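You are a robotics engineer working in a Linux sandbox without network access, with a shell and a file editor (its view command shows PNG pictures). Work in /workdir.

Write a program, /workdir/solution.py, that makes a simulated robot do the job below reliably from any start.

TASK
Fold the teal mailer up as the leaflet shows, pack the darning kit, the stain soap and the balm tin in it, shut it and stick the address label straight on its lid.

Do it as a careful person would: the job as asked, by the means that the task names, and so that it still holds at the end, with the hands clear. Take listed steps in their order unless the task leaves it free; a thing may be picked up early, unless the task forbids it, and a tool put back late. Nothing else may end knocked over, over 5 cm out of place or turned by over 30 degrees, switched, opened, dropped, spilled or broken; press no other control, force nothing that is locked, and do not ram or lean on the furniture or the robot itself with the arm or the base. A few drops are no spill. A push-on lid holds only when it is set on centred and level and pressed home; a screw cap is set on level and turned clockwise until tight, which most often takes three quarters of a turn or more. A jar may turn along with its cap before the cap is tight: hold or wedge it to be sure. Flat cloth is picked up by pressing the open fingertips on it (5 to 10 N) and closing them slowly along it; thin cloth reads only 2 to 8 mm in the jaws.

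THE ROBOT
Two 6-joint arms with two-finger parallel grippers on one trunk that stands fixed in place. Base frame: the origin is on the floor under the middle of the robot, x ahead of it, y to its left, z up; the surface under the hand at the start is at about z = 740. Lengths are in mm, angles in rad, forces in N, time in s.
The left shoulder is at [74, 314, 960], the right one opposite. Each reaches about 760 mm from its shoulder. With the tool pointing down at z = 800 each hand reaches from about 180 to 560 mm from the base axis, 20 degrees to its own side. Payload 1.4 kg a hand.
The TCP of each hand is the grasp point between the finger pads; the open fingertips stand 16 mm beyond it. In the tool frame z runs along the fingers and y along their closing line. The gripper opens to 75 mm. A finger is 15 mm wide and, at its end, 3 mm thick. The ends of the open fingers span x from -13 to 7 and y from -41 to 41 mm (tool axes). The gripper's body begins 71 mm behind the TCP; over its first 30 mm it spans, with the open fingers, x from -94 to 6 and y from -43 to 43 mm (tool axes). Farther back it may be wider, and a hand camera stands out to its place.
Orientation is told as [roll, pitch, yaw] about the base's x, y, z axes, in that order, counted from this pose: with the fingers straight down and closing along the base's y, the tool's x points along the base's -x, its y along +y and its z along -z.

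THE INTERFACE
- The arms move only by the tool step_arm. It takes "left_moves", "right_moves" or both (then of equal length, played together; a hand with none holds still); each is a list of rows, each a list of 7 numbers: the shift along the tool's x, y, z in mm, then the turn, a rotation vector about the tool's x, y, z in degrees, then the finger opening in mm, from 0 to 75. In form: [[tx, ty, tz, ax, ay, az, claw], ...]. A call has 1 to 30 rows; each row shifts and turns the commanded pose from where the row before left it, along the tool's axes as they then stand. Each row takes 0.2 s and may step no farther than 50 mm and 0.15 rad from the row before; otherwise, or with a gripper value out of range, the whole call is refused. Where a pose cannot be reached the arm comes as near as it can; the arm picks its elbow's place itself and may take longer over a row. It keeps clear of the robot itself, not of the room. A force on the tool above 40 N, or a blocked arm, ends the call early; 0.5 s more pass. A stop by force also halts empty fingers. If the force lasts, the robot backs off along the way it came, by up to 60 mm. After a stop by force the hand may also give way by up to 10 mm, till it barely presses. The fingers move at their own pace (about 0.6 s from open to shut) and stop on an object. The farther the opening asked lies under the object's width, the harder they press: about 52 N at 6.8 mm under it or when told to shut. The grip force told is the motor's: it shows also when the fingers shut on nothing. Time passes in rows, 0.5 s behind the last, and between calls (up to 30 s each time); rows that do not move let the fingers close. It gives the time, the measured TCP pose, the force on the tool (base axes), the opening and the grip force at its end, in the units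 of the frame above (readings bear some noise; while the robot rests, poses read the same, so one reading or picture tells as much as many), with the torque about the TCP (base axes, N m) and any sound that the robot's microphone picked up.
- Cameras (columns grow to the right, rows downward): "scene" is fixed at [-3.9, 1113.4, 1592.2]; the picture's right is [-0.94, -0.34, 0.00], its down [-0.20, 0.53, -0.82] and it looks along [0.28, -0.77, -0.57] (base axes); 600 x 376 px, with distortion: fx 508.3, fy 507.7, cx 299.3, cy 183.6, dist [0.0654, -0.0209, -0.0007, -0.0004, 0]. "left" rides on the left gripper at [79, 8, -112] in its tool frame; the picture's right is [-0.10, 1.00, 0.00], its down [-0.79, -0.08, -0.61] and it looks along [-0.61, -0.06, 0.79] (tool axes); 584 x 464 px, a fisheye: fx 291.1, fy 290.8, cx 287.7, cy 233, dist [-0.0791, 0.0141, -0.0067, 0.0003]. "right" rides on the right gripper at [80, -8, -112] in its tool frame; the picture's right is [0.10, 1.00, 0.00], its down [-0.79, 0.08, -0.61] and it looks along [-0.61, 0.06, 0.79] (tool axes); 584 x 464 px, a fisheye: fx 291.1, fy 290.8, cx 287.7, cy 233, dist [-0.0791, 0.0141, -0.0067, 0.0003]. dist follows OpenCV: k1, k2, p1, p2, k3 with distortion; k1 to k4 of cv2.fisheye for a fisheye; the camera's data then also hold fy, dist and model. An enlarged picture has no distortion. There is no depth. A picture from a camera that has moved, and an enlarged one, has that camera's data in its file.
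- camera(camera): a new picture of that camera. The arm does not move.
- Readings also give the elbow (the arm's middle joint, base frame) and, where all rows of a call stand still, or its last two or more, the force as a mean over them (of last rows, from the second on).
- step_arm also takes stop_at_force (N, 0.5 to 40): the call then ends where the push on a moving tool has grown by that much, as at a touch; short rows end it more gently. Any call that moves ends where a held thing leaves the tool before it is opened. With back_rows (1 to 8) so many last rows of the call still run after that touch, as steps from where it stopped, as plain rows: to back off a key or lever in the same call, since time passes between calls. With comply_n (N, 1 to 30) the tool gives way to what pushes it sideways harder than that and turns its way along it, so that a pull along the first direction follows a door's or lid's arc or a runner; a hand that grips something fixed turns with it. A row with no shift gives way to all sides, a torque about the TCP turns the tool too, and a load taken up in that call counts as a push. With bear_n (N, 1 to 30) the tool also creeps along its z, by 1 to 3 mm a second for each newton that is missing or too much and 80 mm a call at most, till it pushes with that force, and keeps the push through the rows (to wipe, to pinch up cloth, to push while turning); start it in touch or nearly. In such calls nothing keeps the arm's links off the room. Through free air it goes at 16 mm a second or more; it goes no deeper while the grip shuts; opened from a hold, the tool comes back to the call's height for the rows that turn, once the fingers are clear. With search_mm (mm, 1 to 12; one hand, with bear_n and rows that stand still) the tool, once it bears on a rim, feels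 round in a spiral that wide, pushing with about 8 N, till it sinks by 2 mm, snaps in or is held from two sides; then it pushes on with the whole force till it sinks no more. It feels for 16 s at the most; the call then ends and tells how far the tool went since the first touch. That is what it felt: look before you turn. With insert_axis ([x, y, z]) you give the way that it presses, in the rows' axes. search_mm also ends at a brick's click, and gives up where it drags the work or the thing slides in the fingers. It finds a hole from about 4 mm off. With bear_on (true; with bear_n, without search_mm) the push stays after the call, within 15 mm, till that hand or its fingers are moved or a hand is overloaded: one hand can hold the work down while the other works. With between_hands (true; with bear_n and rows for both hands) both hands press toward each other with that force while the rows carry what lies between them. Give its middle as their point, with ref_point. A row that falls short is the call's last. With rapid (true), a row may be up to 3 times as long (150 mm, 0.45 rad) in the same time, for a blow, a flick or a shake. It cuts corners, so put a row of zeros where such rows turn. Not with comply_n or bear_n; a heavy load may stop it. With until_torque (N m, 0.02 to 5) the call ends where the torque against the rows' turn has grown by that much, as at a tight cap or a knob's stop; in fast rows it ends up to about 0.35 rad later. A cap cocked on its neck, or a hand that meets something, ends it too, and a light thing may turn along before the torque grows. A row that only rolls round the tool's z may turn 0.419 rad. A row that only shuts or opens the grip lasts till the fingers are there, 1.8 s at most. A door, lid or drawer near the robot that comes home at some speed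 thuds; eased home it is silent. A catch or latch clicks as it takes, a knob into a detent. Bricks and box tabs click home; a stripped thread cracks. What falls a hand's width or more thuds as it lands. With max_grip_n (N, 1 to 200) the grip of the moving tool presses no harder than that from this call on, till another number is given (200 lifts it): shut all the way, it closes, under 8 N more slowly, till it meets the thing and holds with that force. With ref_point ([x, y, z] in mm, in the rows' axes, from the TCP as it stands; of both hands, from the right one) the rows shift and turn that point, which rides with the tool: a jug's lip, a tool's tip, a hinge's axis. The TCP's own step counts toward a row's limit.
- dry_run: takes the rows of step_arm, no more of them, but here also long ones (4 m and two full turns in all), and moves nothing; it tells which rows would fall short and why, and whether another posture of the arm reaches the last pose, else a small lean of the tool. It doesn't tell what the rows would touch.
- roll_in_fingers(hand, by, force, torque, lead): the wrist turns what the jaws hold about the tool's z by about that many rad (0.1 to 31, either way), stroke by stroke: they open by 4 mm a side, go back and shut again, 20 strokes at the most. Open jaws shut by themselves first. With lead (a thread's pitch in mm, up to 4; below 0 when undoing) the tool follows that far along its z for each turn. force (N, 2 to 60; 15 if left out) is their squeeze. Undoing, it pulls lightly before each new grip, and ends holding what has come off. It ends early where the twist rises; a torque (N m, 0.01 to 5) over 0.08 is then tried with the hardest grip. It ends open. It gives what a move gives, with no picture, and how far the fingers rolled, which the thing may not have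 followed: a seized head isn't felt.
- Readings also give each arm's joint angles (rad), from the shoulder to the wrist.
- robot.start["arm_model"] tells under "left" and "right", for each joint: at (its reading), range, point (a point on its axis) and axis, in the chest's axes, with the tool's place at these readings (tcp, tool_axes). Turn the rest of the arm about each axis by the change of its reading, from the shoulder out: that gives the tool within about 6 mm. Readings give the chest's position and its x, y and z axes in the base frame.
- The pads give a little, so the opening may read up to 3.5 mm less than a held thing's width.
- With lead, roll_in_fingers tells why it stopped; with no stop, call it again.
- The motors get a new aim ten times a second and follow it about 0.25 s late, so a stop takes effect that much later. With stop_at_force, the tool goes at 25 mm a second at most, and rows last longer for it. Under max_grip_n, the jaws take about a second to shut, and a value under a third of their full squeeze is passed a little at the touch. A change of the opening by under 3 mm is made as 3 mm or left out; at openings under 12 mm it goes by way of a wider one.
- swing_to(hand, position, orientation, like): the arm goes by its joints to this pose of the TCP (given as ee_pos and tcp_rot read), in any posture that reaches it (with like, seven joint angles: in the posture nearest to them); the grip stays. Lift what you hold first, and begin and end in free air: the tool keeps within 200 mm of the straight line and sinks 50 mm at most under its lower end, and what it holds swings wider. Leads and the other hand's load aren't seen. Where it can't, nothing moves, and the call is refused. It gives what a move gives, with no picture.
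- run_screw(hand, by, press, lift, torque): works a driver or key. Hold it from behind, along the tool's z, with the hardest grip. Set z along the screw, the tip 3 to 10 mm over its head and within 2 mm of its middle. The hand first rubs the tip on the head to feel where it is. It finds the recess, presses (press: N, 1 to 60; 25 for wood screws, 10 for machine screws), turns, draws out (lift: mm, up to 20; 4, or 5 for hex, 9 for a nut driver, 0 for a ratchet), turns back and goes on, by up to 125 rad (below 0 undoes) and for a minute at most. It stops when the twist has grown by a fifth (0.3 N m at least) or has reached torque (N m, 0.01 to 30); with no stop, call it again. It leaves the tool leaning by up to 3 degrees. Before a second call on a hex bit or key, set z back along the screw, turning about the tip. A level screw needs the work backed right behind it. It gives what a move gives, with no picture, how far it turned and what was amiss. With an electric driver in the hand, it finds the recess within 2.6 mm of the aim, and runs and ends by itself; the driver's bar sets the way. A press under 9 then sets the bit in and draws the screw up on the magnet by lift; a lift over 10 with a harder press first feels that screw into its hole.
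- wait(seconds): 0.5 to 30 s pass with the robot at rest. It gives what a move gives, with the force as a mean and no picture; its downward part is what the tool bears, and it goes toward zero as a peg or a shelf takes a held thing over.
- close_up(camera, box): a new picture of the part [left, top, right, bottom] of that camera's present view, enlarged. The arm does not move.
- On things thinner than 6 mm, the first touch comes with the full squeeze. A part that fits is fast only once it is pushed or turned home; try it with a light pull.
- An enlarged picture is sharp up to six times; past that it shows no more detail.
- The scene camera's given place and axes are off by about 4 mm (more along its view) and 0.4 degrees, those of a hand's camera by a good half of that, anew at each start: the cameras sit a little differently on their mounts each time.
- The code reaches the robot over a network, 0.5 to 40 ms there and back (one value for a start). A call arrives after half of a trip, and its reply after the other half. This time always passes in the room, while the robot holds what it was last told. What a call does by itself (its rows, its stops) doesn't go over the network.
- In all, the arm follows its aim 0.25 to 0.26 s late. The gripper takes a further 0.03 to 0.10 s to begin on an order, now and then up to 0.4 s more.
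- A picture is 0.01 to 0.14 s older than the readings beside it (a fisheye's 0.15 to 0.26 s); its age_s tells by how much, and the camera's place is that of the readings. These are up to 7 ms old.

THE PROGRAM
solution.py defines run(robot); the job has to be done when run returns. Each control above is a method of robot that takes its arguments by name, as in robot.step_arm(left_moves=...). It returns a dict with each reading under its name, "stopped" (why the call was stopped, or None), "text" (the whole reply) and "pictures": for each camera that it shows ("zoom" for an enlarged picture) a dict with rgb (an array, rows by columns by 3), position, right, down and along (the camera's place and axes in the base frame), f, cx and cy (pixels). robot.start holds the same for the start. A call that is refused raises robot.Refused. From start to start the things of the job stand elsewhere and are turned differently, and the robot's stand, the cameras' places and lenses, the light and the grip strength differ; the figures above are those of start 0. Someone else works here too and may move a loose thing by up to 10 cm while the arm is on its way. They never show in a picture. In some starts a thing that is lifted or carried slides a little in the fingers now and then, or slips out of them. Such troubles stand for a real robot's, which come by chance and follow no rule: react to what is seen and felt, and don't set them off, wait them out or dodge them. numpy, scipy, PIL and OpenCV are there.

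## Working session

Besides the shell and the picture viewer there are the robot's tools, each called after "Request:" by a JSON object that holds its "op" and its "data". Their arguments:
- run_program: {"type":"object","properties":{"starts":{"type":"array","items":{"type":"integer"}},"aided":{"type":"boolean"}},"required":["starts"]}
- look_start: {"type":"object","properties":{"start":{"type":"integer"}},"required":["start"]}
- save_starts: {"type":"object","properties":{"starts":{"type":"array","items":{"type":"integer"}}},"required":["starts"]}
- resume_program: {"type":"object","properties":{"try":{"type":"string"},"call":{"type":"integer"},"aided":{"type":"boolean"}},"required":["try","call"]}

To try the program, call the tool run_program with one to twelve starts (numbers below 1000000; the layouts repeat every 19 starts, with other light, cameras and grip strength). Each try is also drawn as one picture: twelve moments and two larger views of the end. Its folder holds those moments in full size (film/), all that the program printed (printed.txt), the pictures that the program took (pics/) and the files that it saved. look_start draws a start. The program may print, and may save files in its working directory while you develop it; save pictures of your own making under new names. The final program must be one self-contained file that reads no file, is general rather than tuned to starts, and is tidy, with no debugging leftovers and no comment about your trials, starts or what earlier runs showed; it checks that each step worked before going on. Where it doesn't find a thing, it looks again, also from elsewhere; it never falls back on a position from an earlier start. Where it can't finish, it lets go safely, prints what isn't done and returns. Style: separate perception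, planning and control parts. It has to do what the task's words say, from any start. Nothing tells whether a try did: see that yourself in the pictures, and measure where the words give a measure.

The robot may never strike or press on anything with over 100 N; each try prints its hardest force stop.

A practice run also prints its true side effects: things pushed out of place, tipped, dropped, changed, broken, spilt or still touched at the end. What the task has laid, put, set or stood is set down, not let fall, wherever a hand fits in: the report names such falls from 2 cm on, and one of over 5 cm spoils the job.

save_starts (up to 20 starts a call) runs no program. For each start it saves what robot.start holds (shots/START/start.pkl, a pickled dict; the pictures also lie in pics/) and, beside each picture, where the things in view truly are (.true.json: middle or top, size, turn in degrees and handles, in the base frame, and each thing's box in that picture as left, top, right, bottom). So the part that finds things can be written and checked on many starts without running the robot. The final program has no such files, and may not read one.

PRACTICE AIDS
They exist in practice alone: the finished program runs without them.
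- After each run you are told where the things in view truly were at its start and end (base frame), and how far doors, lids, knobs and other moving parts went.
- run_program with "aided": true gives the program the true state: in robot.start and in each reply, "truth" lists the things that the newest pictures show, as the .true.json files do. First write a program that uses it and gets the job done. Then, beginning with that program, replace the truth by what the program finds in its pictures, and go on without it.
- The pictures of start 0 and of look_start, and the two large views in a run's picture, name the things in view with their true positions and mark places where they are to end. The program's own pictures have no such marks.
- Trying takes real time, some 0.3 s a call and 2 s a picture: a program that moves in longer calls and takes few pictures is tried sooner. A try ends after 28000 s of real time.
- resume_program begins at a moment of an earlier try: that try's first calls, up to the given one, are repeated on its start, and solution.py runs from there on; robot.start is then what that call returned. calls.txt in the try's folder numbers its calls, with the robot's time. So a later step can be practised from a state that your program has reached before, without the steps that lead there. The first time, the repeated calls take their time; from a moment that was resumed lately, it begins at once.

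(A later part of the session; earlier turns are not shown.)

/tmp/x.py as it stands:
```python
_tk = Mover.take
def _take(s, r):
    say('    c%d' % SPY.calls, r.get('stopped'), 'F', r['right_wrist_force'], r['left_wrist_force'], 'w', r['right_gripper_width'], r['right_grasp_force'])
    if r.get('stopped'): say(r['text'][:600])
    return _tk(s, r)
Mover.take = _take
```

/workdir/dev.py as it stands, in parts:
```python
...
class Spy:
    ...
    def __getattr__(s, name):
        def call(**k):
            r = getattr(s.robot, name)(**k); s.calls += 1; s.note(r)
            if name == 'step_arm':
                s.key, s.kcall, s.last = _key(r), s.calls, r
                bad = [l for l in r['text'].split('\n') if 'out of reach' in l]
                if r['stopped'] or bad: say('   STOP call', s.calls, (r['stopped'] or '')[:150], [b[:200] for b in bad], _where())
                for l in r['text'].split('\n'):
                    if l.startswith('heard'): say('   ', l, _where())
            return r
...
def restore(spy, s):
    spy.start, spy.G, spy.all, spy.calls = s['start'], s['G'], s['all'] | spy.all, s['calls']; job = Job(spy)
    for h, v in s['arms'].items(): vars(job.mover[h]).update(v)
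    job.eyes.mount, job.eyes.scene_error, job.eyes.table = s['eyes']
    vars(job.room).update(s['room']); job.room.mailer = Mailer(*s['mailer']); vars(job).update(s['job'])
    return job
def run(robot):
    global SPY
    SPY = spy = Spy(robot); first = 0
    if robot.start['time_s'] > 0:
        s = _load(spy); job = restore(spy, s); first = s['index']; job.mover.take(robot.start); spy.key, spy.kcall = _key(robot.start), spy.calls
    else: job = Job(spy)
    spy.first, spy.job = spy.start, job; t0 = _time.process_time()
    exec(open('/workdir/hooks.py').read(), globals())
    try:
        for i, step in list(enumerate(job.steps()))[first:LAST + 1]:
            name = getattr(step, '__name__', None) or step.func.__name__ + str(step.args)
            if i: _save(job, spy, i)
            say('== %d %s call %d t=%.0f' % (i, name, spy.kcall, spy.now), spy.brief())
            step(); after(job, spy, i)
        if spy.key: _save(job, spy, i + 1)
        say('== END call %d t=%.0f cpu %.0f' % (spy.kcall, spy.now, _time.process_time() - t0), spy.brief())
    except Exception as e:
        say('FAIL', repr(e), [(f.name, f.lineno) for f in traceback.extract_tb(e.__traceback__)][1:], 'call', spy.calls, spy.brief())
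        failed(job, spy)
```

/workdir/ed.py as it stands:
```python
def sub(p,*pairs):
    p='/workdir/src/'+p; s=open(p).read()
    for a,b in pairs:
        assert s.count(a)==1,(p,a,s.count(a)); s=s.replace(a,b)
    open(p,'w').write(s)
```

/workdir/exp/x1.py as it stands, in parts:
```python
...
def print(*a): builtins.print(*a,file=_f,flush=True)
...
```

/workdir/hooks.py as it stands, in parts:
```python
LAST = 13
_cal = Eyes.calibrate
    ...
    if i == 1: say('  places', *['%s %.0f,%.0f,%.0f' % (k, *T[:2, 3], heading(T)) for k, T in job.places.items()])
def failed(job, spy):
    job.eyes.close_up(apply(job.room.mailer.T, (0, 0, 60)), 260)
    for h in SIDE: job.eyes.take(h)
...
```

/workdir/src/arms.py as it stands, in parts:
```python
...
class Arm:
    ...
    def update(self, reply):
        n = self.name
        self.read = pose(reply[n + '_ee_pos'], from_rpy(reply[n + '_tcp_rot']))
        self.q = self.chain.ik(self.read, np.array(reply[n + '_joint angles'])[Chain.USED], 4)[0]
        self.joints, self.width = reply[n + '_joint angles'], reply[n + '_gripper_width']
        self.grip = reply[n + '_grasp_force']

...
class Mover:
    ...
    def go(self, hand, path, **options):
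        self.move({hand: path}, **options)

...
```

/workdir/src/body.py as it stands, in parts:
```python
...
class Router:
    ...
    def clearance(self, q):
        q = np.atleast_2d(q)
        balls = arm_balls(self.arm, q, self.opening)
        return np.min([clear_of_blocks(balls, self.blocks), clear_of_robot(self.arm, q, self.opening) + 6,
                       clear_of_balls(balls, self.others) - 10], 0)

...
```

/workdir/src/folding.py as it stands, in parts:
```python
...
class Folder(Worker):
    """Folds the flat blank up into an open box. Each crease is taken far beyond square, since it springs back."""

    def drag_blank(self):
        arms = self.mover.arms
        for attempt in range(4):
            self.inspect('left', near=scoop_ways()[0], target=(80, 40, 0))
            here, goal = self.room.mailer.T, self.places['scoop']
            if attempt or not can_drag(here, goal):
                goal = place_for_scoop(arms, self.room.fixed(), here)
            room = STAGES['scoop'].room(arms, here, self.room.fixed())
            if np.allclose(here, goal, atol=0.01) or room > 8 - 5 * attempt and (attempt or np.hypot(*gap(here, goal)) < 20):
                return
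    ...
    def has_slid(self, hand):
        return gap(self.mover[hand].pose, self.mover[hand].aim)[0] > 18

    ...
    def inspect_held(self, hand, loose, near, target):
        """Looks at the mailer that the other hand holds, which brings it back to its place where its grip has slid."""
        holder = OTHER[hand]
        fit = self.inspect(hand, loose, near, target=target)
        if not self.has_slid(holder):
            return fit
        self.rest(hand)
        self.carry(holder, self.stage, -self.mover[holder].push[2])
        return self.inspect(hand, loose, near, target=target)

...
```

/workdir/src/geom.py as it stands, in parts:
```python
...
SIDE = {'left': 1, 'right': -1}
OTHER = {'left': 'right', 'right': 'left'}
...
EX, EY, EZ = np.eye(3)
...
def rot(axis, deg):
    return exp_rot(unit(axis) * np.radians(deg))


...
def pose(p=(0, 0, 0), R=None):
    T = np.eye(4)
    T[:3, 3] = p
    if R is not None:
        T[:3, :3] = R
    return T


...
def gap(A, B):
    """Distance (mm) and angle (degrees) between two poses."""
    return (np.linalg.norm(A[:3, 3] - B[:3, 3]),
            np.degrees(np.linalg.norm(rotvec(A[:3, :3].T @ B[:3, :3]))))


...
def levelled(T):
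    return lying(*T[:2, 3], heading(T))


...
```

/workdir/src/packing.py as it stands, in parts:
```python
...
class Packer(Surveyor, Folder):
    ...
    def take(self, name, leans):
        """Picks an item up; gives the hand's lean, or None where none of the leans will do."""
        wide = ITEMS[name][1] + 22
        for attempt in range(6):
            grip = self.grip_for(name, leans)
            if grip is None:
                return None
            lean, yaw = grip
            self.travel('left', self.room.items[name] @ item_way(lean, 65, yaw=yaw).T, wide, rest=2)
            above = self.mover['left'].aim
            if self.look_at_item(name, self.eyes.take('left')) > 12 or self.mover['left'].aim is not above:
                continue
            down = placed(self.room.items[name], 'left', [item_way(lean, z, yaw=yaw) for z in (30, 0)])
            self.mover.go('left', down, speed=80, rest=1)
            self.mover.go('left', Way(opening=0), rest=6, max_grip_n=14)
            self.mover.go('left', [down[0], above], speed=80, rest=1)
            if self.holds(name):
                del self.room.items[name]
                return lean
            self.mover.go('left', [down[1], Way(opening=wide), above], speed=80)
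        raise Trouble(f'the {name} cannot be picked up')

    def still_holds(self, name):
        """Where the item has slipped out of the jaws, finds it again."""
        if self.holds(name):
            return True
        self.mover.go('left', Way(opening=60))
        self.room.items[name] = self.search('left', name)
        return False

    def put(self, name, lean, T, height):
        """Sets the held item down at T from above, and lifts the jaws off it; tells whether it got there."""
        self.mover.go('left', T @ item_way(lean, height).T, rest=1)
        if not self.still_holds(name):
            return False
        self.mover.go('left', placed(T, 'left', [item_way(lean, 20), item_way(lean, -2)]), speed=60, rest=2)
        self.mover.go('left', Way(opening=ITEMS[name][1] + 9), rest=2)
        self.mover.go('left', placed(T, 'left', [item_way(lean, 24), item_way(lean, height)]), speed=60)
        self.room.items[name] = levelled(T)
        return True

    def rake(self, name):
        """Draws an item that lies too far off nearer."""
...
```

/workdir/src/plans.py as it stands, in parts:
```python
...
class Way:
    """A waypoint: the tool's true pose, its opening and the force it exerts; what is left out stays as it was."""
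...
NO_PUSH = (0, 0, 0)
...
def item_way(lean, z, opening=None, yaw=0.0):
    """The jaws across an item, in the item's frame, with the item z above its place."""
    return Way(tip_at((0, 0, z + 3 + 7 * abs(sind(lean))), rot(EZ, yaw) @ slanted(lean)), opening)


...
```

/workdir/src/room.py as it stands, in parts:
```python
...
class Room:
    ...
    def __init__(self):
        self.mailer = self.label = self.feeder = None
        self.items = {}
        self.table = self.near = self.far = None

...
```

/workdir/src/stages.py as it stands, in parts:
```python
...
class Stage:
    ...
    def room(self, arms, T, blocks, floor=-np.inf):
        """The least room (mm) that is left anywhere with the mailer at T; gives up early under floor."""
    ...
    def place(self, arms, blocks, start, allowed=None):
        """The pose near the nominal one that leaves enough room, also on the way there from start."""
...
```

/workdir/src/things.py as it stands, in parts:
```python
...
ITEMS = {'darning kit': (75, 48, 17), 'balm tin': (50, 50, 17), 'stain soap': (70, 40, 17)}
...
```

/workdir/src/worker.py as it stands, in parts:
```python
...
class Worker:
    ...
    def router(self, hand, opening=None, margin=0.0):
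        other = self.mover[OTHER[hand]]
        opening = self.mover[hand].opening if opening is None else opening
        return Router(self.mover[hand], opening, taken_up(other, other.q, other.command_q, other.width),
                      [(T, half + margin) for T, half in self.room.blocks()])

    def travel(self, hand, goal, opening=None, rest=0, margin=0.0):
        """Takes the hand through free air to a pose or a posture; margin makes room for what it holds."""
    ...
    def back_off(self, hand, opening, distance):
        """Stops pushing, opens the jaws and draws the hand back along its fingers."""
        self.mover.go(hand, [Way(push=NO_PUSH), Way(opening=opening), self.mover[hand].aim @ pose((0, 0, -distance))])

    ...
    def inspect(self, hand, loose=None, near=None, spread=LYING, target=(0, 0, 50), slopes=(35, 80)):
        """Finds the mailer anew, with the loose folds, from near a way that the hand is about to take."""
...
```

Request:
{"op": "resume_program", "data": {"try": "124_start12", "call": 220, "aided": true}}

```text
start 12: the program ran to its end; ended at 489 s after 8 calls; force stops 0; side effects: care parcel right side is still touched; care parcel right inner is still touched; care parcel left side is still touched; care parcel left inner is still touched; picture: runs/125_start12/film.png
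truly, at the start (base frame, mm): teal mailer middle [419.0, -77.0, 741.0], turned -69.0 degrees; darning kit middle [585.0, 331.0, 748.0], turned 175.0 degrees; teal mailer inside top [423.0, -76.0, 743.0], turned -69.0 degrees; stain soap middle [426.0, 310.0, 748.0], turned -90.0 degrees; balm tin middle [607.0, 203.0, 748.0], turned 22.0 degrees; address label middle [493.0, -417.0, 815.0], turned -93.0 degrees; label feeder middle [531.0, -419.0, 777.0], turned -93.0 degrees; teal mailer right front ear middle [374.0, -232.0, 741.0], turned to -0.0 degrees (shut 90.0, open 0.0); teal mailer right inner wall middle [494.0, -275.0, 741.0], turned to 0.0 degrees (shut 90.0, open 0.0); teal mailer right wall top middle [481.0, -241.0, 741.0], turned to 0.0 degrees (shut 90.0, open 0.0); teal mailer right outer wall middle [468.0, -206.0, 741.0], turned to 0.0 degrees (shut 90.0, open 0.0); teal mailer front wall middle [328.0, -112.0, 741.0], turned to 0.0 degrees (shut 90.0, open 0.0); teal mailer left inner wall middle [344.0, 121.0, 741.0], turned to 0.0 degrees (shut 90.0, open 0.0)
truly, at the end (base frame, mm): teal mailer middle [405.0, 56.0, 742.0], turned -81.0 degrees; darning kit middle [585.0, 331.0, 748.0], turned 175.0 degrees; teal mailer inside top [409.0, 57.0, 743.0], turned -81.0 degrees; stain soap middle [455.0, 464.0, 748.0], turned -156.0 degrees; balm tin middle [607.0, 203.0, 748.0], turned 22.0 degrees; address label middle [493.0, -417.0, 815.0], turned -93.0 degrees; teal mailer right front ear middle [385.0, -48.0, 776.0], turned to 89.6 degrees (shut 90.0, open 0.0); teal mailer left front ear middle [354.0, 150.0, 775.0], turned to 89.6 degrees (shut 90.0, open 0.0); teal mailer right inner wall middle [420.0, -39.0, 779.0], turned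 to 110.2 degrees (shut 90.0, open 0.0); teal mailer right outer wall middle [421.0, -46.0, 776.0], turned to 90.0 degrees (shut 90.0, open 0.0); teal mailer left wall top middle [390.0, 156.0, 809.0], turned to 94.6 degrees (shut 90.0, open 0.0); teal mailer right wall top middle [420.0, -42.0, 811.0], turned to 69.9 degrees (shut 90.0, open 0.0); teal mailer left outer wall middle [389.0, 159.0, 776.0], turned to 89.6 degrees (shut 90.0, open 0.0); teal mailer left inner wall middle [390.0, 152.0, 775.0], turned to 85.8 degrees (shut 90.0, open 0.0); teal mailer right back ear middle [454.0, -37.0, 774.0], turned to 89.6 degrees (shut 90.0, open 0.0); teal mailer left back ear middle [424.0, 161.0, 774.0], turned to 89.6 degrees (shut 90.0, open 0.0)
truly, parts that move: teal mailer right front ear turns from 90 (shut) to 0 (open) degrees: -0 at the start, -0 to 151.7 on the way, 89.6 at the end; teal mailer right inner wall turns from 90 (shut) to 0 (open) degrees: 0 at the start, 0 to 110.3 on the way, 110.2 at the end; teal mailer right wall top turns from 90 (shut) to 0 (open) degrees: 0 at the start, 0 to 97.5 on the way, 69.9 at the end; teal mailer right outer wall turns from 90 (shut) to 0 (open) degrees: 0 at the start, -1.6 to 90.4 on the way, 90 at the end; teal mailer front wall turns from 90 (shut) to 0 (open) degrees: 0 at the start, 0 to 88.7 on the way, 88.5 at the end; teal mailer left inner wall turns from 90 (shut) to 0 (open) degrees: 0 at the start, 0 to 109.5 on the way, 85.8 at the end; teal mailer right back ear turns from 90 (shut) to 0 (open) degrees: 0 at the start, -77.2 to 166.5 on the way, 89.6 at the end; teal mailer back wall turns from 90 (shut) to 0 (open) degrees: -0 at the start, -0 to 161.9 on the way, 91 at the end
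```

```bash
cd /workdir; cut -c1-260 runs/125_start12/log.txt
```

```text
== 13 roll_wall('right',) call 220 t=468 TRUE 403,57,8 t1 F88 B91 lfe90 lbe90 lw-9 lo90 lt94 li86
    c221 None F [1.7, -0.7, 0.1] [-0.4, 2.2, 14.2] w 0.0 38.1
    c222 None F [0.1, 1.1, 2.8] [-0.7, 0.3, 12.8] w 36.1 0.3
    @2257 c222 r tip[-21. -91.  39.] lag[ 1. -1.  8.] a1 w36.1 403,57,8 t0 lfe90 lbe90 lo90 lt94 li87 rfe90 rbe91 ro89 rt98 ri45
    c223 None F [0.1, -1.3, 2.6] [-0.3, 1.0, 12.1] w 15.3 41.9
    @2258 c223 r tip[-21. -94.  40.] lag[ 1. -0.  6.] a1 w15.3 403,58,8 t0 lfe90 lbe90 lo90 lt94 li86 rfe90 rbe91 ro90 rt81 ri86
    c224 None F [-0.8, 0.8, 2.4] [-0.3, -1.3, 12.4] w 22.3 0.9
    @2262 c224 r tip[-19. -93.  27.] lag[ 3.  2. 10.] a1 w22.3 403,58,8 t0 lfe90 lbe90 lo90 lt94 li86 rfe90 rbe91 ro89 rt88 ri75
    c225 None F [-1.6, -2.5, 4.1] [0.5, 0.5, 13.3] w 13.9 42.1
    @2263 c225 r tip[-19. -95.  27.] lag[ 3.  1. 10.] a1 w13.9 403,58,8 t0 lfe90 lbe90 lo90 lt94 li86 rfe90 rbe91 ro90 rt72 ri100
  pinch right 13.9 False
    c226 None F [1.2, 1.0, 1.0] [-0.3, -1.1, 14.3] w 20.8 1.0
    @2262 c226 r tip[-18. -93.  29.] lag[ 4.  2. 11.] a2 w20.8 403,58,8 t0 lfe90 lbe90 lo90 lt95 li86 rfe90 rbe90 ro89 rt71 ri94
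    c227 None F [-1.2, -1.2, 0.8] [-0.1, 0.3, 12.6] w 8.5 52.9
    @2263 c227 r tip[-18. -97.  28.] lag[ 4. -2. 11.] a1 w8.5 403,58,8 t0 lfe90 lbe90 lo90 lt95 li86 rfe90 rbe90 ro90 rt70 ri110
  pinch right 8.5 True
    c228 None F [-0.1, -0.7, -0.1] [0.0, 0.2, 13.4] w 8.5 53.4
== END call 227 t=489 cpu 0 TRUE 403,58,8 t0 lfe90 lbe90 lo90 lt95 li86 rfe90 rbe90 ro90 rt70 ri110
```

```bash
cd /workdir; rm /tmp/x.py; : > verbose.txt; sed -i 's/^LAST = 13/LAST = 20/' hooks.py; cat build.py; cat src/head.txt; cat > /tmp/e.py <<'E'
from ed import sub
sub('folding.py', ('''        """Looks at the mailer that the other hand holds, which brings it back to its place where its grip has slid."""
        holder = OTHER[hand]
        fit = self.inspect(hand, loose, near, target=target)
        if not self.has_slid(holder):
            return fit
''', '''        """Looks at the mailer that the other hand holds; that hand brings it back where it is off its place."""
        holder = OTHER[hand]
        fit = self.inspect(hand, loose, near, target=target)
        if not self.has_slid(holder) and gap(self.room.mailer.T, self.places[self.stage])[0] < self.LEEWAY:
            return fit
'''), ('''springs back."""

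    def drag_blank''', '''springs back."""
    LEEWAY = 17.0

    def drag_blank'''))
E
PYTHONPATH=/workdir python3 /tmp/e.py; grep -h -E "== (6|7|8|11|12|13|17|18) " runs/124*/log.txt | cut -c1-70 | awk '{print $2,$3,$8}' | sort -n | awk '{a[$1" "$2]=a[$1" "$2]" "$3} END{for(k in a) print k, a[k]}' | sort -n
```

```text
"""build.py [dev]: joins src/ into solution.py"""
import re,sys,os
PARTS=[('GEOMETRY AND MODELS',['geom','mailer']),('PERCEPTION',['camera','outline','things','eyes']),('PLANNING',['body','room','plans','stages']),('CONTROL',['arms','worker','survey','folding','packing','closing','labelling','job'])]
head=open('src/head.txt').read() if os.path.exists('src/head.txt') else ''
imports=set(); out=[]
for title,mods in PARTS:
    out.append('# '+'-'*118+'\n# '+title+'\n# '+'-'*118+'\n')
    for m in mods:
        if not os.path.exists(f'src/{m}.py'): continue
        body=[]
        for l in open(f'src/{m}.py'):
            if re.match(r'from \w+ import \*',l): continue
            if re.match(r'(import|from) ',l): imports.add(l.strip()); continue
            body.append(l)
        out.append(''.join(body).strip('\n')+'\n\n')
std=sorted(i for i in imports if i.split()[1] in('re','functools','itertools')); rest=sorted(imports-set(std),key=lambda i:(i.startswith('from'),i))
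text=head+'\n'.join(sorted(std,key=lambda i:(i.startswith('from'),i)))+'\n\n'+'\n'.join(rest)+'\n\n'+'\n'.join(out).rstrip('\n')+'\n'
if 'dev' in sys.argv: text+=open('dev.py').read()
open('solution.py','w').write(text); compile(text,'solution.py','exec'); print(text.count('\n'),'lines')
6 fold_ears('left',)  408,11,-5 408,11,-6 410,9,-5 411,10,-5 416,11,-6 418,12,-5
7 raise_flap('left',)  410,8,-7 411,7,-7 411,8,-7 412,8,-6 418,10,-7
8 roll_wall('left',)  409,4,-8 409,5,-7 410,5,-8 411,2,-8 413,7,-8
11 fold_ears('right',)  400,59,7 404,50,7 405,51,8 412,178,6 417,49,8
12 raise_flap('right',)  401,61,7 404,52,7 404,55,8 412,182,6 413,53,8
13 roll_wall('right',)  401,66,8 402,58,8 403,57,8 411,57,8 414,187,7
17 fold_wings  399,4,-1 401,4,1 404,4,1 405,7,-1 407,13,2
18 shut_lid  389,13,-1 394,14,-0 397,12,-1 399,15,-1 403,20,1cat: src/head.txt: No such file or directory
```

```bash
cd /workdir; cat > /tmp/e.py <<'E'
from ed import sub
sub('folding.py', ('LEEWAY = 17.0', 'LEEWAY = 15.0'))
sub('room.py', ("""        self.items = {}
""", """        self.items, self.taken = {}, None
"""))
sub('packing.py', ("""                del self.room.items[name]
                return lean""", """                self.room.taken = name, lean, self.room.items.pop(name) @ pose(R=rot(EZ, yaw))
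                return lean"""),
("""        self.mover.go('left', Way(opening=60))
        self.room.items[name] = self.search""", """        self.room.taken = None
        self.mover.go('left', Way(opening=60))
        self.room.items[name] = self.search"""),
("""        self.mover.go('left', Way(opening=ITEMS[name][1] + 9), rest=2)
""", """        self.mover.go('left', Way(opening=ITEMS[name][1] + 9), rest=2)
        self.room.items[name], self.room.taken = levelled(T), None
"""),
("""        self.room.items[name] = levelled(T)
        return True

""", """        return True

    def put_back(self):
        \"\"\"Returns an item that is in the hand to where it was taken from.\"\"\"
        if self.room.taken is not None:
            name, lean, T = self.room.taken
            self.travel('left', T @ item_way(lean, 50).T, margin=20)
            self.put(name, lean, T, 50)

"""))
E
PYTHONPATH=/workdir python3 /tmp/e.py; cat > src/job.py <<'E'
from functools import partial
from packing import *
from closing import *
from labelling import *


class Job(Packer, Closer, Labeller):
    def side(self, hand):
        return [partial(step, hand) for step in (self.fold_ears, self.raise_flap, self.roll_wall, self.lock_wall)]

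    def parts(self):
        """The parts of the job in their order, each with its steps."""
        return {'finding the things': [self.survey, self.make_room],
                'raising the back and front walls': [self.drag_blank, self.grip_lid, self.crease_back_wall, self.raise_front_wall],
                'folding the left wall': self.side('left'),
                'folding the right wall': [self.change_hands, *self.side('right')],
                'packing the three items': [self.pack],
                'shutting the lid': [self.crease_tuck, self.fold_wings, self.shut_lid],
                'sticking the label on': [self.stick_label, self.smooth_label]}

    def withdraw(self, hand):
        """Lets go of the mailer and draws the hand out of it."""
        arm = self.mover[hand]
        self.mover.go(hand, Way(arm.pose, push=NO_PUSH), speed=60, rest=1, max_grip_n=200)
        if self.router(hand).clearance(arm.command_q[None])[0] < 20:
            self.back_off(hand, min(arm.width + 25, 75), 70)

    def let_go(self):
        """Puts down what is carried and takes the hands clear, as far as that can be done."""
        for action in (self.put_back, *(partial(step, hand) for hand in SIDE for step in (self.withdraw, self.rest))):
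            try:
                action()
            except (Trouble, self.mover.robot.Refused) as trouble:
                print(f'While letting go: {trouble}.')


def run(robot):
    job = Job(robot)
    to_do = job.parts()
    try:
        for part, steps in list(to_do.items()):
            for step in steps:
                step()
            del to_do[part]
    except (Trouble, robot.Refused) as trouble:
        print(f'Stopped: {trouble}. Not done: {", ".join(to_do)}.')
        job.let_go()
    else:
        print('The mailer is folded, packed, shut and labelled.')
E
cat > src/head.txt <<'E'
"""Folds the teal mailer up, packs the three items in it, shuts it and sticks the address label on its lid.

Perception fits models of the mailer, the items and the label to their outlines in the pictures; views of the flat
blank also tell how the arms and cameras truly stand. Planning lays out the hands' ways in the mailer's own frame and
picks, for each stage, a place for the mailer that leaves both arms room. Control plays those ways, checks each step by
picture, grip or sound, and repeats it where it has not worked. Lengths are in mm and angles, but for joints, in degrees.
"""
E
python3 - <<'E'
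s=open('/workdir/dev.py').read()
s=s.replace("enumerate(job.steps())","enumerate(sum(job.parts().values(), []))")
s=s.replace("        failed(job, spy)","        failed(job, spy)\n        if LET_GO: job.let_go()")
s=s.replace("(r['stopped'] or '')[:150]","(r['stopped'] or '')[:60], r['left_wrist_force'], r['right_wrist_force'], r['left_grasp_force'], r['right_grasp_force']")
s=s.replace("    vars(job.room).update(s['room'])","    vars(job.room).update(s['room'])")
open('/workdir/dev.py','w').write(s)
E
sed -i '1a LET_GO = True' hooks.py; cat src/body.py src/geom.py | head -340
```

```text
import numpy as np
from geom import *

BEAM = (pose((55, 0, 821)), vec(106, 428, 26))
POST = (pose((-50, 0, 1200)), vec(55, 55, 400))
TABLE_TOP = (pose((600, 0, TABLE - 100)), vec(700, 1200, 100))
FINGER = np.array([(0, 10, 6), (-7, -2, 8), (1, -2, 6)]
                  + [(x, z, t / 2) for z, back, t in ((-15, -30, 10), (-28, -46, 13), (-42, -66, 17), (-58, -90, 22))
                     for x in np.linspace(7 - t / 2, back + t / 2, (7 - back) // t + 1)])
PALM = np.array([(x, y, -86, 16) for x in (-80, -56, -32, -9) for y in (-28, 0, 28)]
                + [(-44, 0, z, 31) for z in (-100, -120, -143, -166)]
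                + [(25, 0, -100, 6), (50, 0, -106, 8), (79, 0, -112, 20)], float)
FINGER_BALLS, HAND_BALLS = 2 * len(FINGER), 2 * len(FINGER) + len(PALM)
UPPER_ARM_BALLS = 6


def hand_balls(opening):
    """Balls (x, y, z, radius) that cover the hand, in the tool's frame."""
    x, z, r = FINGER.T
    y = opening / 2 + r * np.where(z > -10, 0.3, 0.85)
    return np.vstack([np.c_[x, y, z, r], np.c_[x, -y, z, r], PALM])


def arm_balls(arm, q, opening, calibrated=True):
    """Balls that cover the hand and arm, for a stack of postures: where they truly are, or where the robot takes them to be."""
    calibration = arm.calibration * calibrated
    T, P, A = arm.chain.frames(np.atleast_2d(q) + np.radians(calibration[:6]))
    hand = hand_balls(opening)
    hand_centres = hand[:, :3] @ T[:, :3, :3].transpose(0, 2, 1) + T[:, None, :3, 3]
    wrist = T[:, :3, :3] @ vec(-44, 0, -166) + T[:, :3, 3]
    motor = A[:, 4] * np.sign(A[0, 4] @ np.cross(A[0, 3], P[0, 3] - wrist[0]))
    links = ([(wrist + motor * s, 31) for s in (38, 68)]
             + [(wrist + (P[:, 3] - wrist) * s, 34) for s in (0.5, 1)]
             + [(P[:, 3] + (P[:, 2] - P[:, 3]) * s, 36) for s in np.linspace(0.14, 1, 7)]
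             + [(P[:, 2] + (P[:, 1] - P[:, 2]) * s, 40) for s in np.linspace(0, 0.9, UPPER_ARM_BALLS)])
    centres = np.concatenate([hand_centres, np.stack([c for c, _ in links], 1)], 1)
    radii = np.r_[hand[:, 3], [r for _, r in links]]
    return np.concatenate([apply(arm.foot(calibration), centres),
                           np.broadcast_to(radii[:, None], centres.shape[:2] + (1,))], -1)


def clear_of_blocks(balls, blocks):
    """For each posture, the least distance of its balls from any of the blocks."""
    least = np.full(len(balls), np.inf)
    for T, half in blocks:
        p = np.abs((balls[..., :3] - T[:3, 3]) @ T[:3, :3]) - half
        outside = np.maximum(p, 0)
        d = np.sqrt((outside * outside).sum(-1)) + np.minimum(p.max(-1), 0) - balls[..., 3]
        least = np.minimum(least, d.min(-1))
    return least


def clear_of_balls(balls, others):
    """For each posture, the least distance of its balls from those of the other arm."""
    a, b = balls[..., :3], others[..., :3]
    square = (a * a).sum(-1)[:, :, None] + (b * b).sum(-1)[:, None] - 2 * a @ b.transpose(0, 2, 1)
    return (np.sqrt(np.maximum(square, 0)) - balls[:, :, None, 3] - others[:, None, :, 3]).min((1, 2))


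def clear_of_robot(arm, q, opening):
    """Room (mm) that the motors' aims leave to the joint limits, to a stretched elbow, to the stand and to the upper arm."""
    lower, upper = np.split(arm_balls(arm, q, opening, calibrated=False), [-UPPER_ARM_BALLS], 1)
    return np.min([60 * np.minimum(arm.chain.margin(q), q[:, 2] - 0.4) + 6, clear_of_blocks(lower, [BEAM, POST]) - 8,
                   clear_of_balls(lower[:, :HAND_BALLS], upper) - 14], 0)


def taken_up(arm, q, aim, opening):
    """Balls round an arm where it is and where its motors aim; the robot keeps the other arm off the latter."""
    return np.concatenate([arm_balls(arm, q, opening), arm_balls(arm, aim, opening, calibrated=False)[:, FINGER_BALLS:]], 1)


class Router:
    """Finds ways through free air, as straight lines in the joints."""

    def __init__(self, arm, opening, other_balls, blocks):
        self.arm, self.opening, self.others, self.blocks = arm, opening, other_balls, blocks + [TABLE_TOP]
        self.wanted = None

    def clearance(self, q):
        q = np.atleast_2d(q)
        balls = arm_balls(self.arm, q, self.opening)
        return np.min([clear_of_blocks(balls, self.blocks), clear_of_robot(self.arm, q, self.opening) + 6,
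                       clear_of_balls(balls, self.others) - 10], 0)

    def distance(self, a, b):
        return np.linalg.norm((a - b) * (450, 450, 350, 220, 180, 110))

    def is_free(self, a, b, ends):
        """Whether the line keeps its distance, which may shrink toward the ends of the way."""
        q = np.linspace(a, b, 2 + int(self.distance(a, b) / 18))
        wanted = np.full(len(q), self.wanted)
        for end, room in ends:
            wanted = np.minimum(wanted, [room - 3 + 0.08 * self.distance(p, end) for p in q])
        return (self.clearance(q) >= wanted).all()

    def route(self, start, goal, extra=0.0):
        """Postures from start to goal, the goal included, with extra room; two trees grow toward each other."""
        self.wanted = 22.0 + extra
        ends = [(q, self.clearance(q)[0]) for q in (start, goal)]
        if self.is_free(start, goal, ends):
            return [goal]
        random = np.random.default_rng(0)
        trees = [[[start]], [[goal]]]
        for k in range(900):
            grown, facing = trees[k % 2], trees[1 - k % 2]
            path = grown[int(random.integers(len(grown))) if k % 4 > 1 else 0]
            T = self.arm.true_at(path[-1])
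            step = random.normal(size=3) * 60 + (0, 0, 50) - T[:3, 2] * random.uniform(0, 90)
            q = self.arm.posture(shifted(T, step) @ pose(R=exp_rot(random.normal(size=3) * 0.25)))
            if q is None:
                continue
            q += (facing[0][0] - q) * random.uniform(0, 0.5) * (k % 3 == 0)
            if self.clearance(q)[0] < self.wanted or not self.is_free(path[-1], q, ends):
                continue
            grown.append(path + [q])
            for other in sorted(facing, key=lambda p: self.distance(p[-1], q) + 60 * len(p))[:3]:
                if self.is_free(q, other[-1], ends):
                    joined = grown[-1] + other[::-1]
                    return self.shortened(joined[::-1] if k % 2 else joined, ends)
        raise Trouble(f'the {self.arm.name} arm finds no free way')

    def shortened(self, path, ends):
        kept, i = [], 0
        while i < len(path) - 1:
            i = next(j for j in range(len(path) - 1, i, -1) if j == i + 1 or self.is_free(path[i], path[j], ends))
            kept.append(path[i])
        return kept
import numpy as np
from scipy.spatial.transform import Rotation

TABLE = 740.0
TIP = 16.0
SIDE = {'left': 1, 'right': -1}
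OTHER = {'left': 'right', 'right': 'left'}
DOWN = np.diag([-1.0, 1.0, -1.0])
EX, EY, EZ = np.eye(3)


class Trouble(Exception):
    """A step did not work out."""


def vec(*a):
    return np.array(a, float)


def unit(v):
    return np.asarray(v, float) / (np.linalg.norm(v, axis=-1, keepdims=True) + 1e-12)


def sind(deg):
    return np.sin(np.radians(deg))


def cosd(deg):
    return np.cos(np.radians(deg))


def cross_matrix(w):
    return np.array([[0, -w[2], w[1]], [w[2], 0, -w[0]], [-w[1], w[0], 0]])


def rot(axis, deg):
    return exp_rot(unit(axis) * np.radians(deg))


def rotvec(R):
    return Rotation.from_matrix(R).as_rotvec()


def exp_rot(w):
    a = np.sqrt(w[0] ** 2 + w[1] ** 2 + w[2] ** 2)
    K = cross_matrix(w)
    if a < 1e-9:
        return np.eye(3) + K
    return np.eye(3) + np.sin(a) / a * K + (1 - np.cos(a)) / a ** 2 * K @ K


def pose(p=(0, 0, 0), R=None):
    T = np.eye(4)
    T[:3, 3] = p
    if R is not None:
        T[:3, :3] = R
    return T


def inv(T):
    return pose(-T[:3, :3].T @ T[:3, 3], T[:3, :3].T)


def apply(T, P):
    return np.asarray(P, float) @ T[:3, :3].T + T[:3, 3]


def shifted(T, d):
    return pose(T[:3, 3] + d, T[:3, :3])


def hinge(point, axis, deg):
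    R = rot(axis, deg)
    return pose(np.asarray(point, float) - R @ point, R)


def blend(A, B, s):
    w = rotvec(A[:3, :3].T @ B[:3, :3])
    return pose(A[:3, 3] + s * (B[:3, 3] - A[:3, 3]), A[:3, :3] @ exp_rot(s * w))


def gap(A, B):
    """Distance (mm) and angle (degrees) between two poses."""
    return (np.linalg.norm(A[:3, 3] - B[:3, 3]),
            np.degrees(np.linalg.norm(rotvec(A[:3, :3].T @ B[:3, :3]))))


def heading(T):
    return np.degrees(np.arctan2(T[1, 0], T[0, 0]))


def wrap(deg, period=360.0):
    return (deg + period / 2) % period - period / 2


def tool_axes(along, camera_side):
    """Tool orientation from the fingers' direction and the side on which the camera rides."""
    z = unit(along)
    x = unit(np.asarray(camera_side, float) - z * (z @ camera_side))
    return np.column_stack([x, np.cross(z, x), z])


def lying(x, y, yaw, z=0.0):
    """Pose of a thing that lies level, z above the table."""
    return pose((x, y, TABLE + z), rot(EZ, yaw))


def levelled(T):
    return lying(*T[:2, 3], heading(T))


def from_rpy(rpy):
    return Rotation.from_euler('xyz', rpy).as_matrix() @ DOWN


def to_rpy(R):
    M = R @ DOWN.T
    return np.arctan2(M[2, 1], M[2, 2]), -np.arcsin(M[2, 0]), np.arctan2(M[1, 0], M[0, 0])


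class Chain:
    """Forward and inverse kinematics of one arm, from the model that the robot tells."""
    USED = [0, 1, 3, 4, 5, 6]

    def __init__(self, model, chest):
        def pick(key):
            return np.array(model[key], float)[self.USED]
        self.at, self.range = pick('at'), pick('range')
        self.point = pick('point') + chest
        self.axis = unit(pick('axis'))
        self.cross = np.array([cross_matrix(a) for a in self.axis])
        axes = Rotation.from_matrix(np.array(model['tool_axes']).T).as_matrix()
        self.home = pose(np.array(model['tcp']) + chest, axes)

    def solve(self, T):
        """Joint angles for pose T in closed form (limits not applied), or None where it is too far."""
        P, A = self.point, self.axis
        z0, z = self.home[:3, 2], T[:3, 2]
        wrist0 = P[5] + z0 * (z0 @ (P[4] - P[5]))
        wrist = apply(T @ inv(self.home), wrist0)
        out0 = np.cross(A[1], EZ)
        out0 *= np.sign(out0 @ (wrist0 - P[0]))
        out = unit((wrist - P[0]) * (1, 1, 0))

        def planar(v, ahead=out0):
            return complex(v @ ahead, v[2])
        upper, fore, hand = planar(P[2] - P[1]), planar(P[3] - P[2]), planar(wrist0 - P[3])
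        pitch = np.angle(planar(z, out) / planar(z0))
        span = planar(wrist - P[0], out) - planar(P[1] - P[0]) - hand * np.exp(1j * pitch)
        c = (abs(upper) ** 2 + abs(span) ** 2 - abs(fore) ** 2) / (2 * abs(upper) * abs(span))
        if abs(c) > 1:
            return None
        elbow = abs(upper) * np.exp(1j * (np.angle(span) + np.arccos(c)))
        turns = np.diff([0, np.angle(elbow / upper), np.angle((span - elbow) / fore), pitch])
        side = np.cross(out0, EZ)
        change = np.zeros(6)
        change[0] = np.arctan2(np.cross(out0, out)[2], out0 @ out) * A[0][2]
        change[1:4] = turns * np.sign(A[1:4] @ side)
        rest = exp_rot(-side * pitch) @ exp_rot(-A[0] * change[0]) @ T[:3, :3]
        change[4] = np.arctan2(np.cross(z0, rest[:, 2]) @ A[4], z0 @ rest[:, 2])
        x0, x = self.home[:3, 0], exp_rot(-A[4] * change[4]) @ rest[:, 0]
        change[5] = np.arctan2(np.cross(x0, x) @ A[5], x0 @ x)
        middle = self.range.mean(1)
        return middle + wrap(self.at + change - middle, 2 * np.pi)

    def frames(self, q):
        """Tool pose, and a point on and the direction of each joint's axis; q may be a stack of postures."""
        turn = (q - self.at)[..., None, None]
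        joints = np.zeros(q.shape + (4, 4))
        joints[..., :3, :3] = np.eye(3) + np.sin(turn) * self.cross + (1 - np.cos(turn)) * (self.cross @ self.cross)
        joints[..., :3, 3] = self.point - np.einsum('...jab,jb->...ja', joints[..., :3, :3], self.point)
        joints[..., 3, 3] = 1
        for j in range(1, 6):
            joints[..., j, :, :] = joints[..., j - 1, :, :] @ joints[..., j, :, :]
        R = joints[..., :3, :3]
        return (joints[..., 5, :, :] @ self.home, np.einsum('...jab,jb->...ja', R, self.point) + joints[..., :3, 3],
                np.einsum('...jab,jb->...ja', R, self.axis))

    def fk(self, q):
        return self.frames(q)[0]

    def jacobian(self, q):
        T, points, axes = self.frames(q)
        return T, np.vstack([np.cross(axes, T[:3, 3] - points).T, axes.T])

    def ik(self, T, q0, steps=40):
        """Joint angles (limits not applied) nearest to q0 for pose T, and the remaining error."""
        q = np.array(q0, float)
        weight = vec(1, 1, 1, 200, 200, 200)
        for _ in range(steps):
            now, J = self.jacobian(q)
            e = np.r_[T[:3, 3] - now[:3, 3], rotvec(T[:3, :3] @ now[:3, :3].T)] * weight
            if np.linalg.norm(e) < 0.05:
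                break
            J = J * weight[:, None]
            dq = np.linalg.solve(J.T @ J + 30 * np.eye(6), J.T @ e)
            q += dq * min(1.0, 0.4 / np.abs(dq).max())
        return q, np.linalg.norm(e)

    def margin(self, q):
        return np.minimum(q - self.range[:, 0], self.range[:, 1] - q).min(-1)
```

```bash
cd /workdir; python3 build.py dev
```

```text
2810 lines
```

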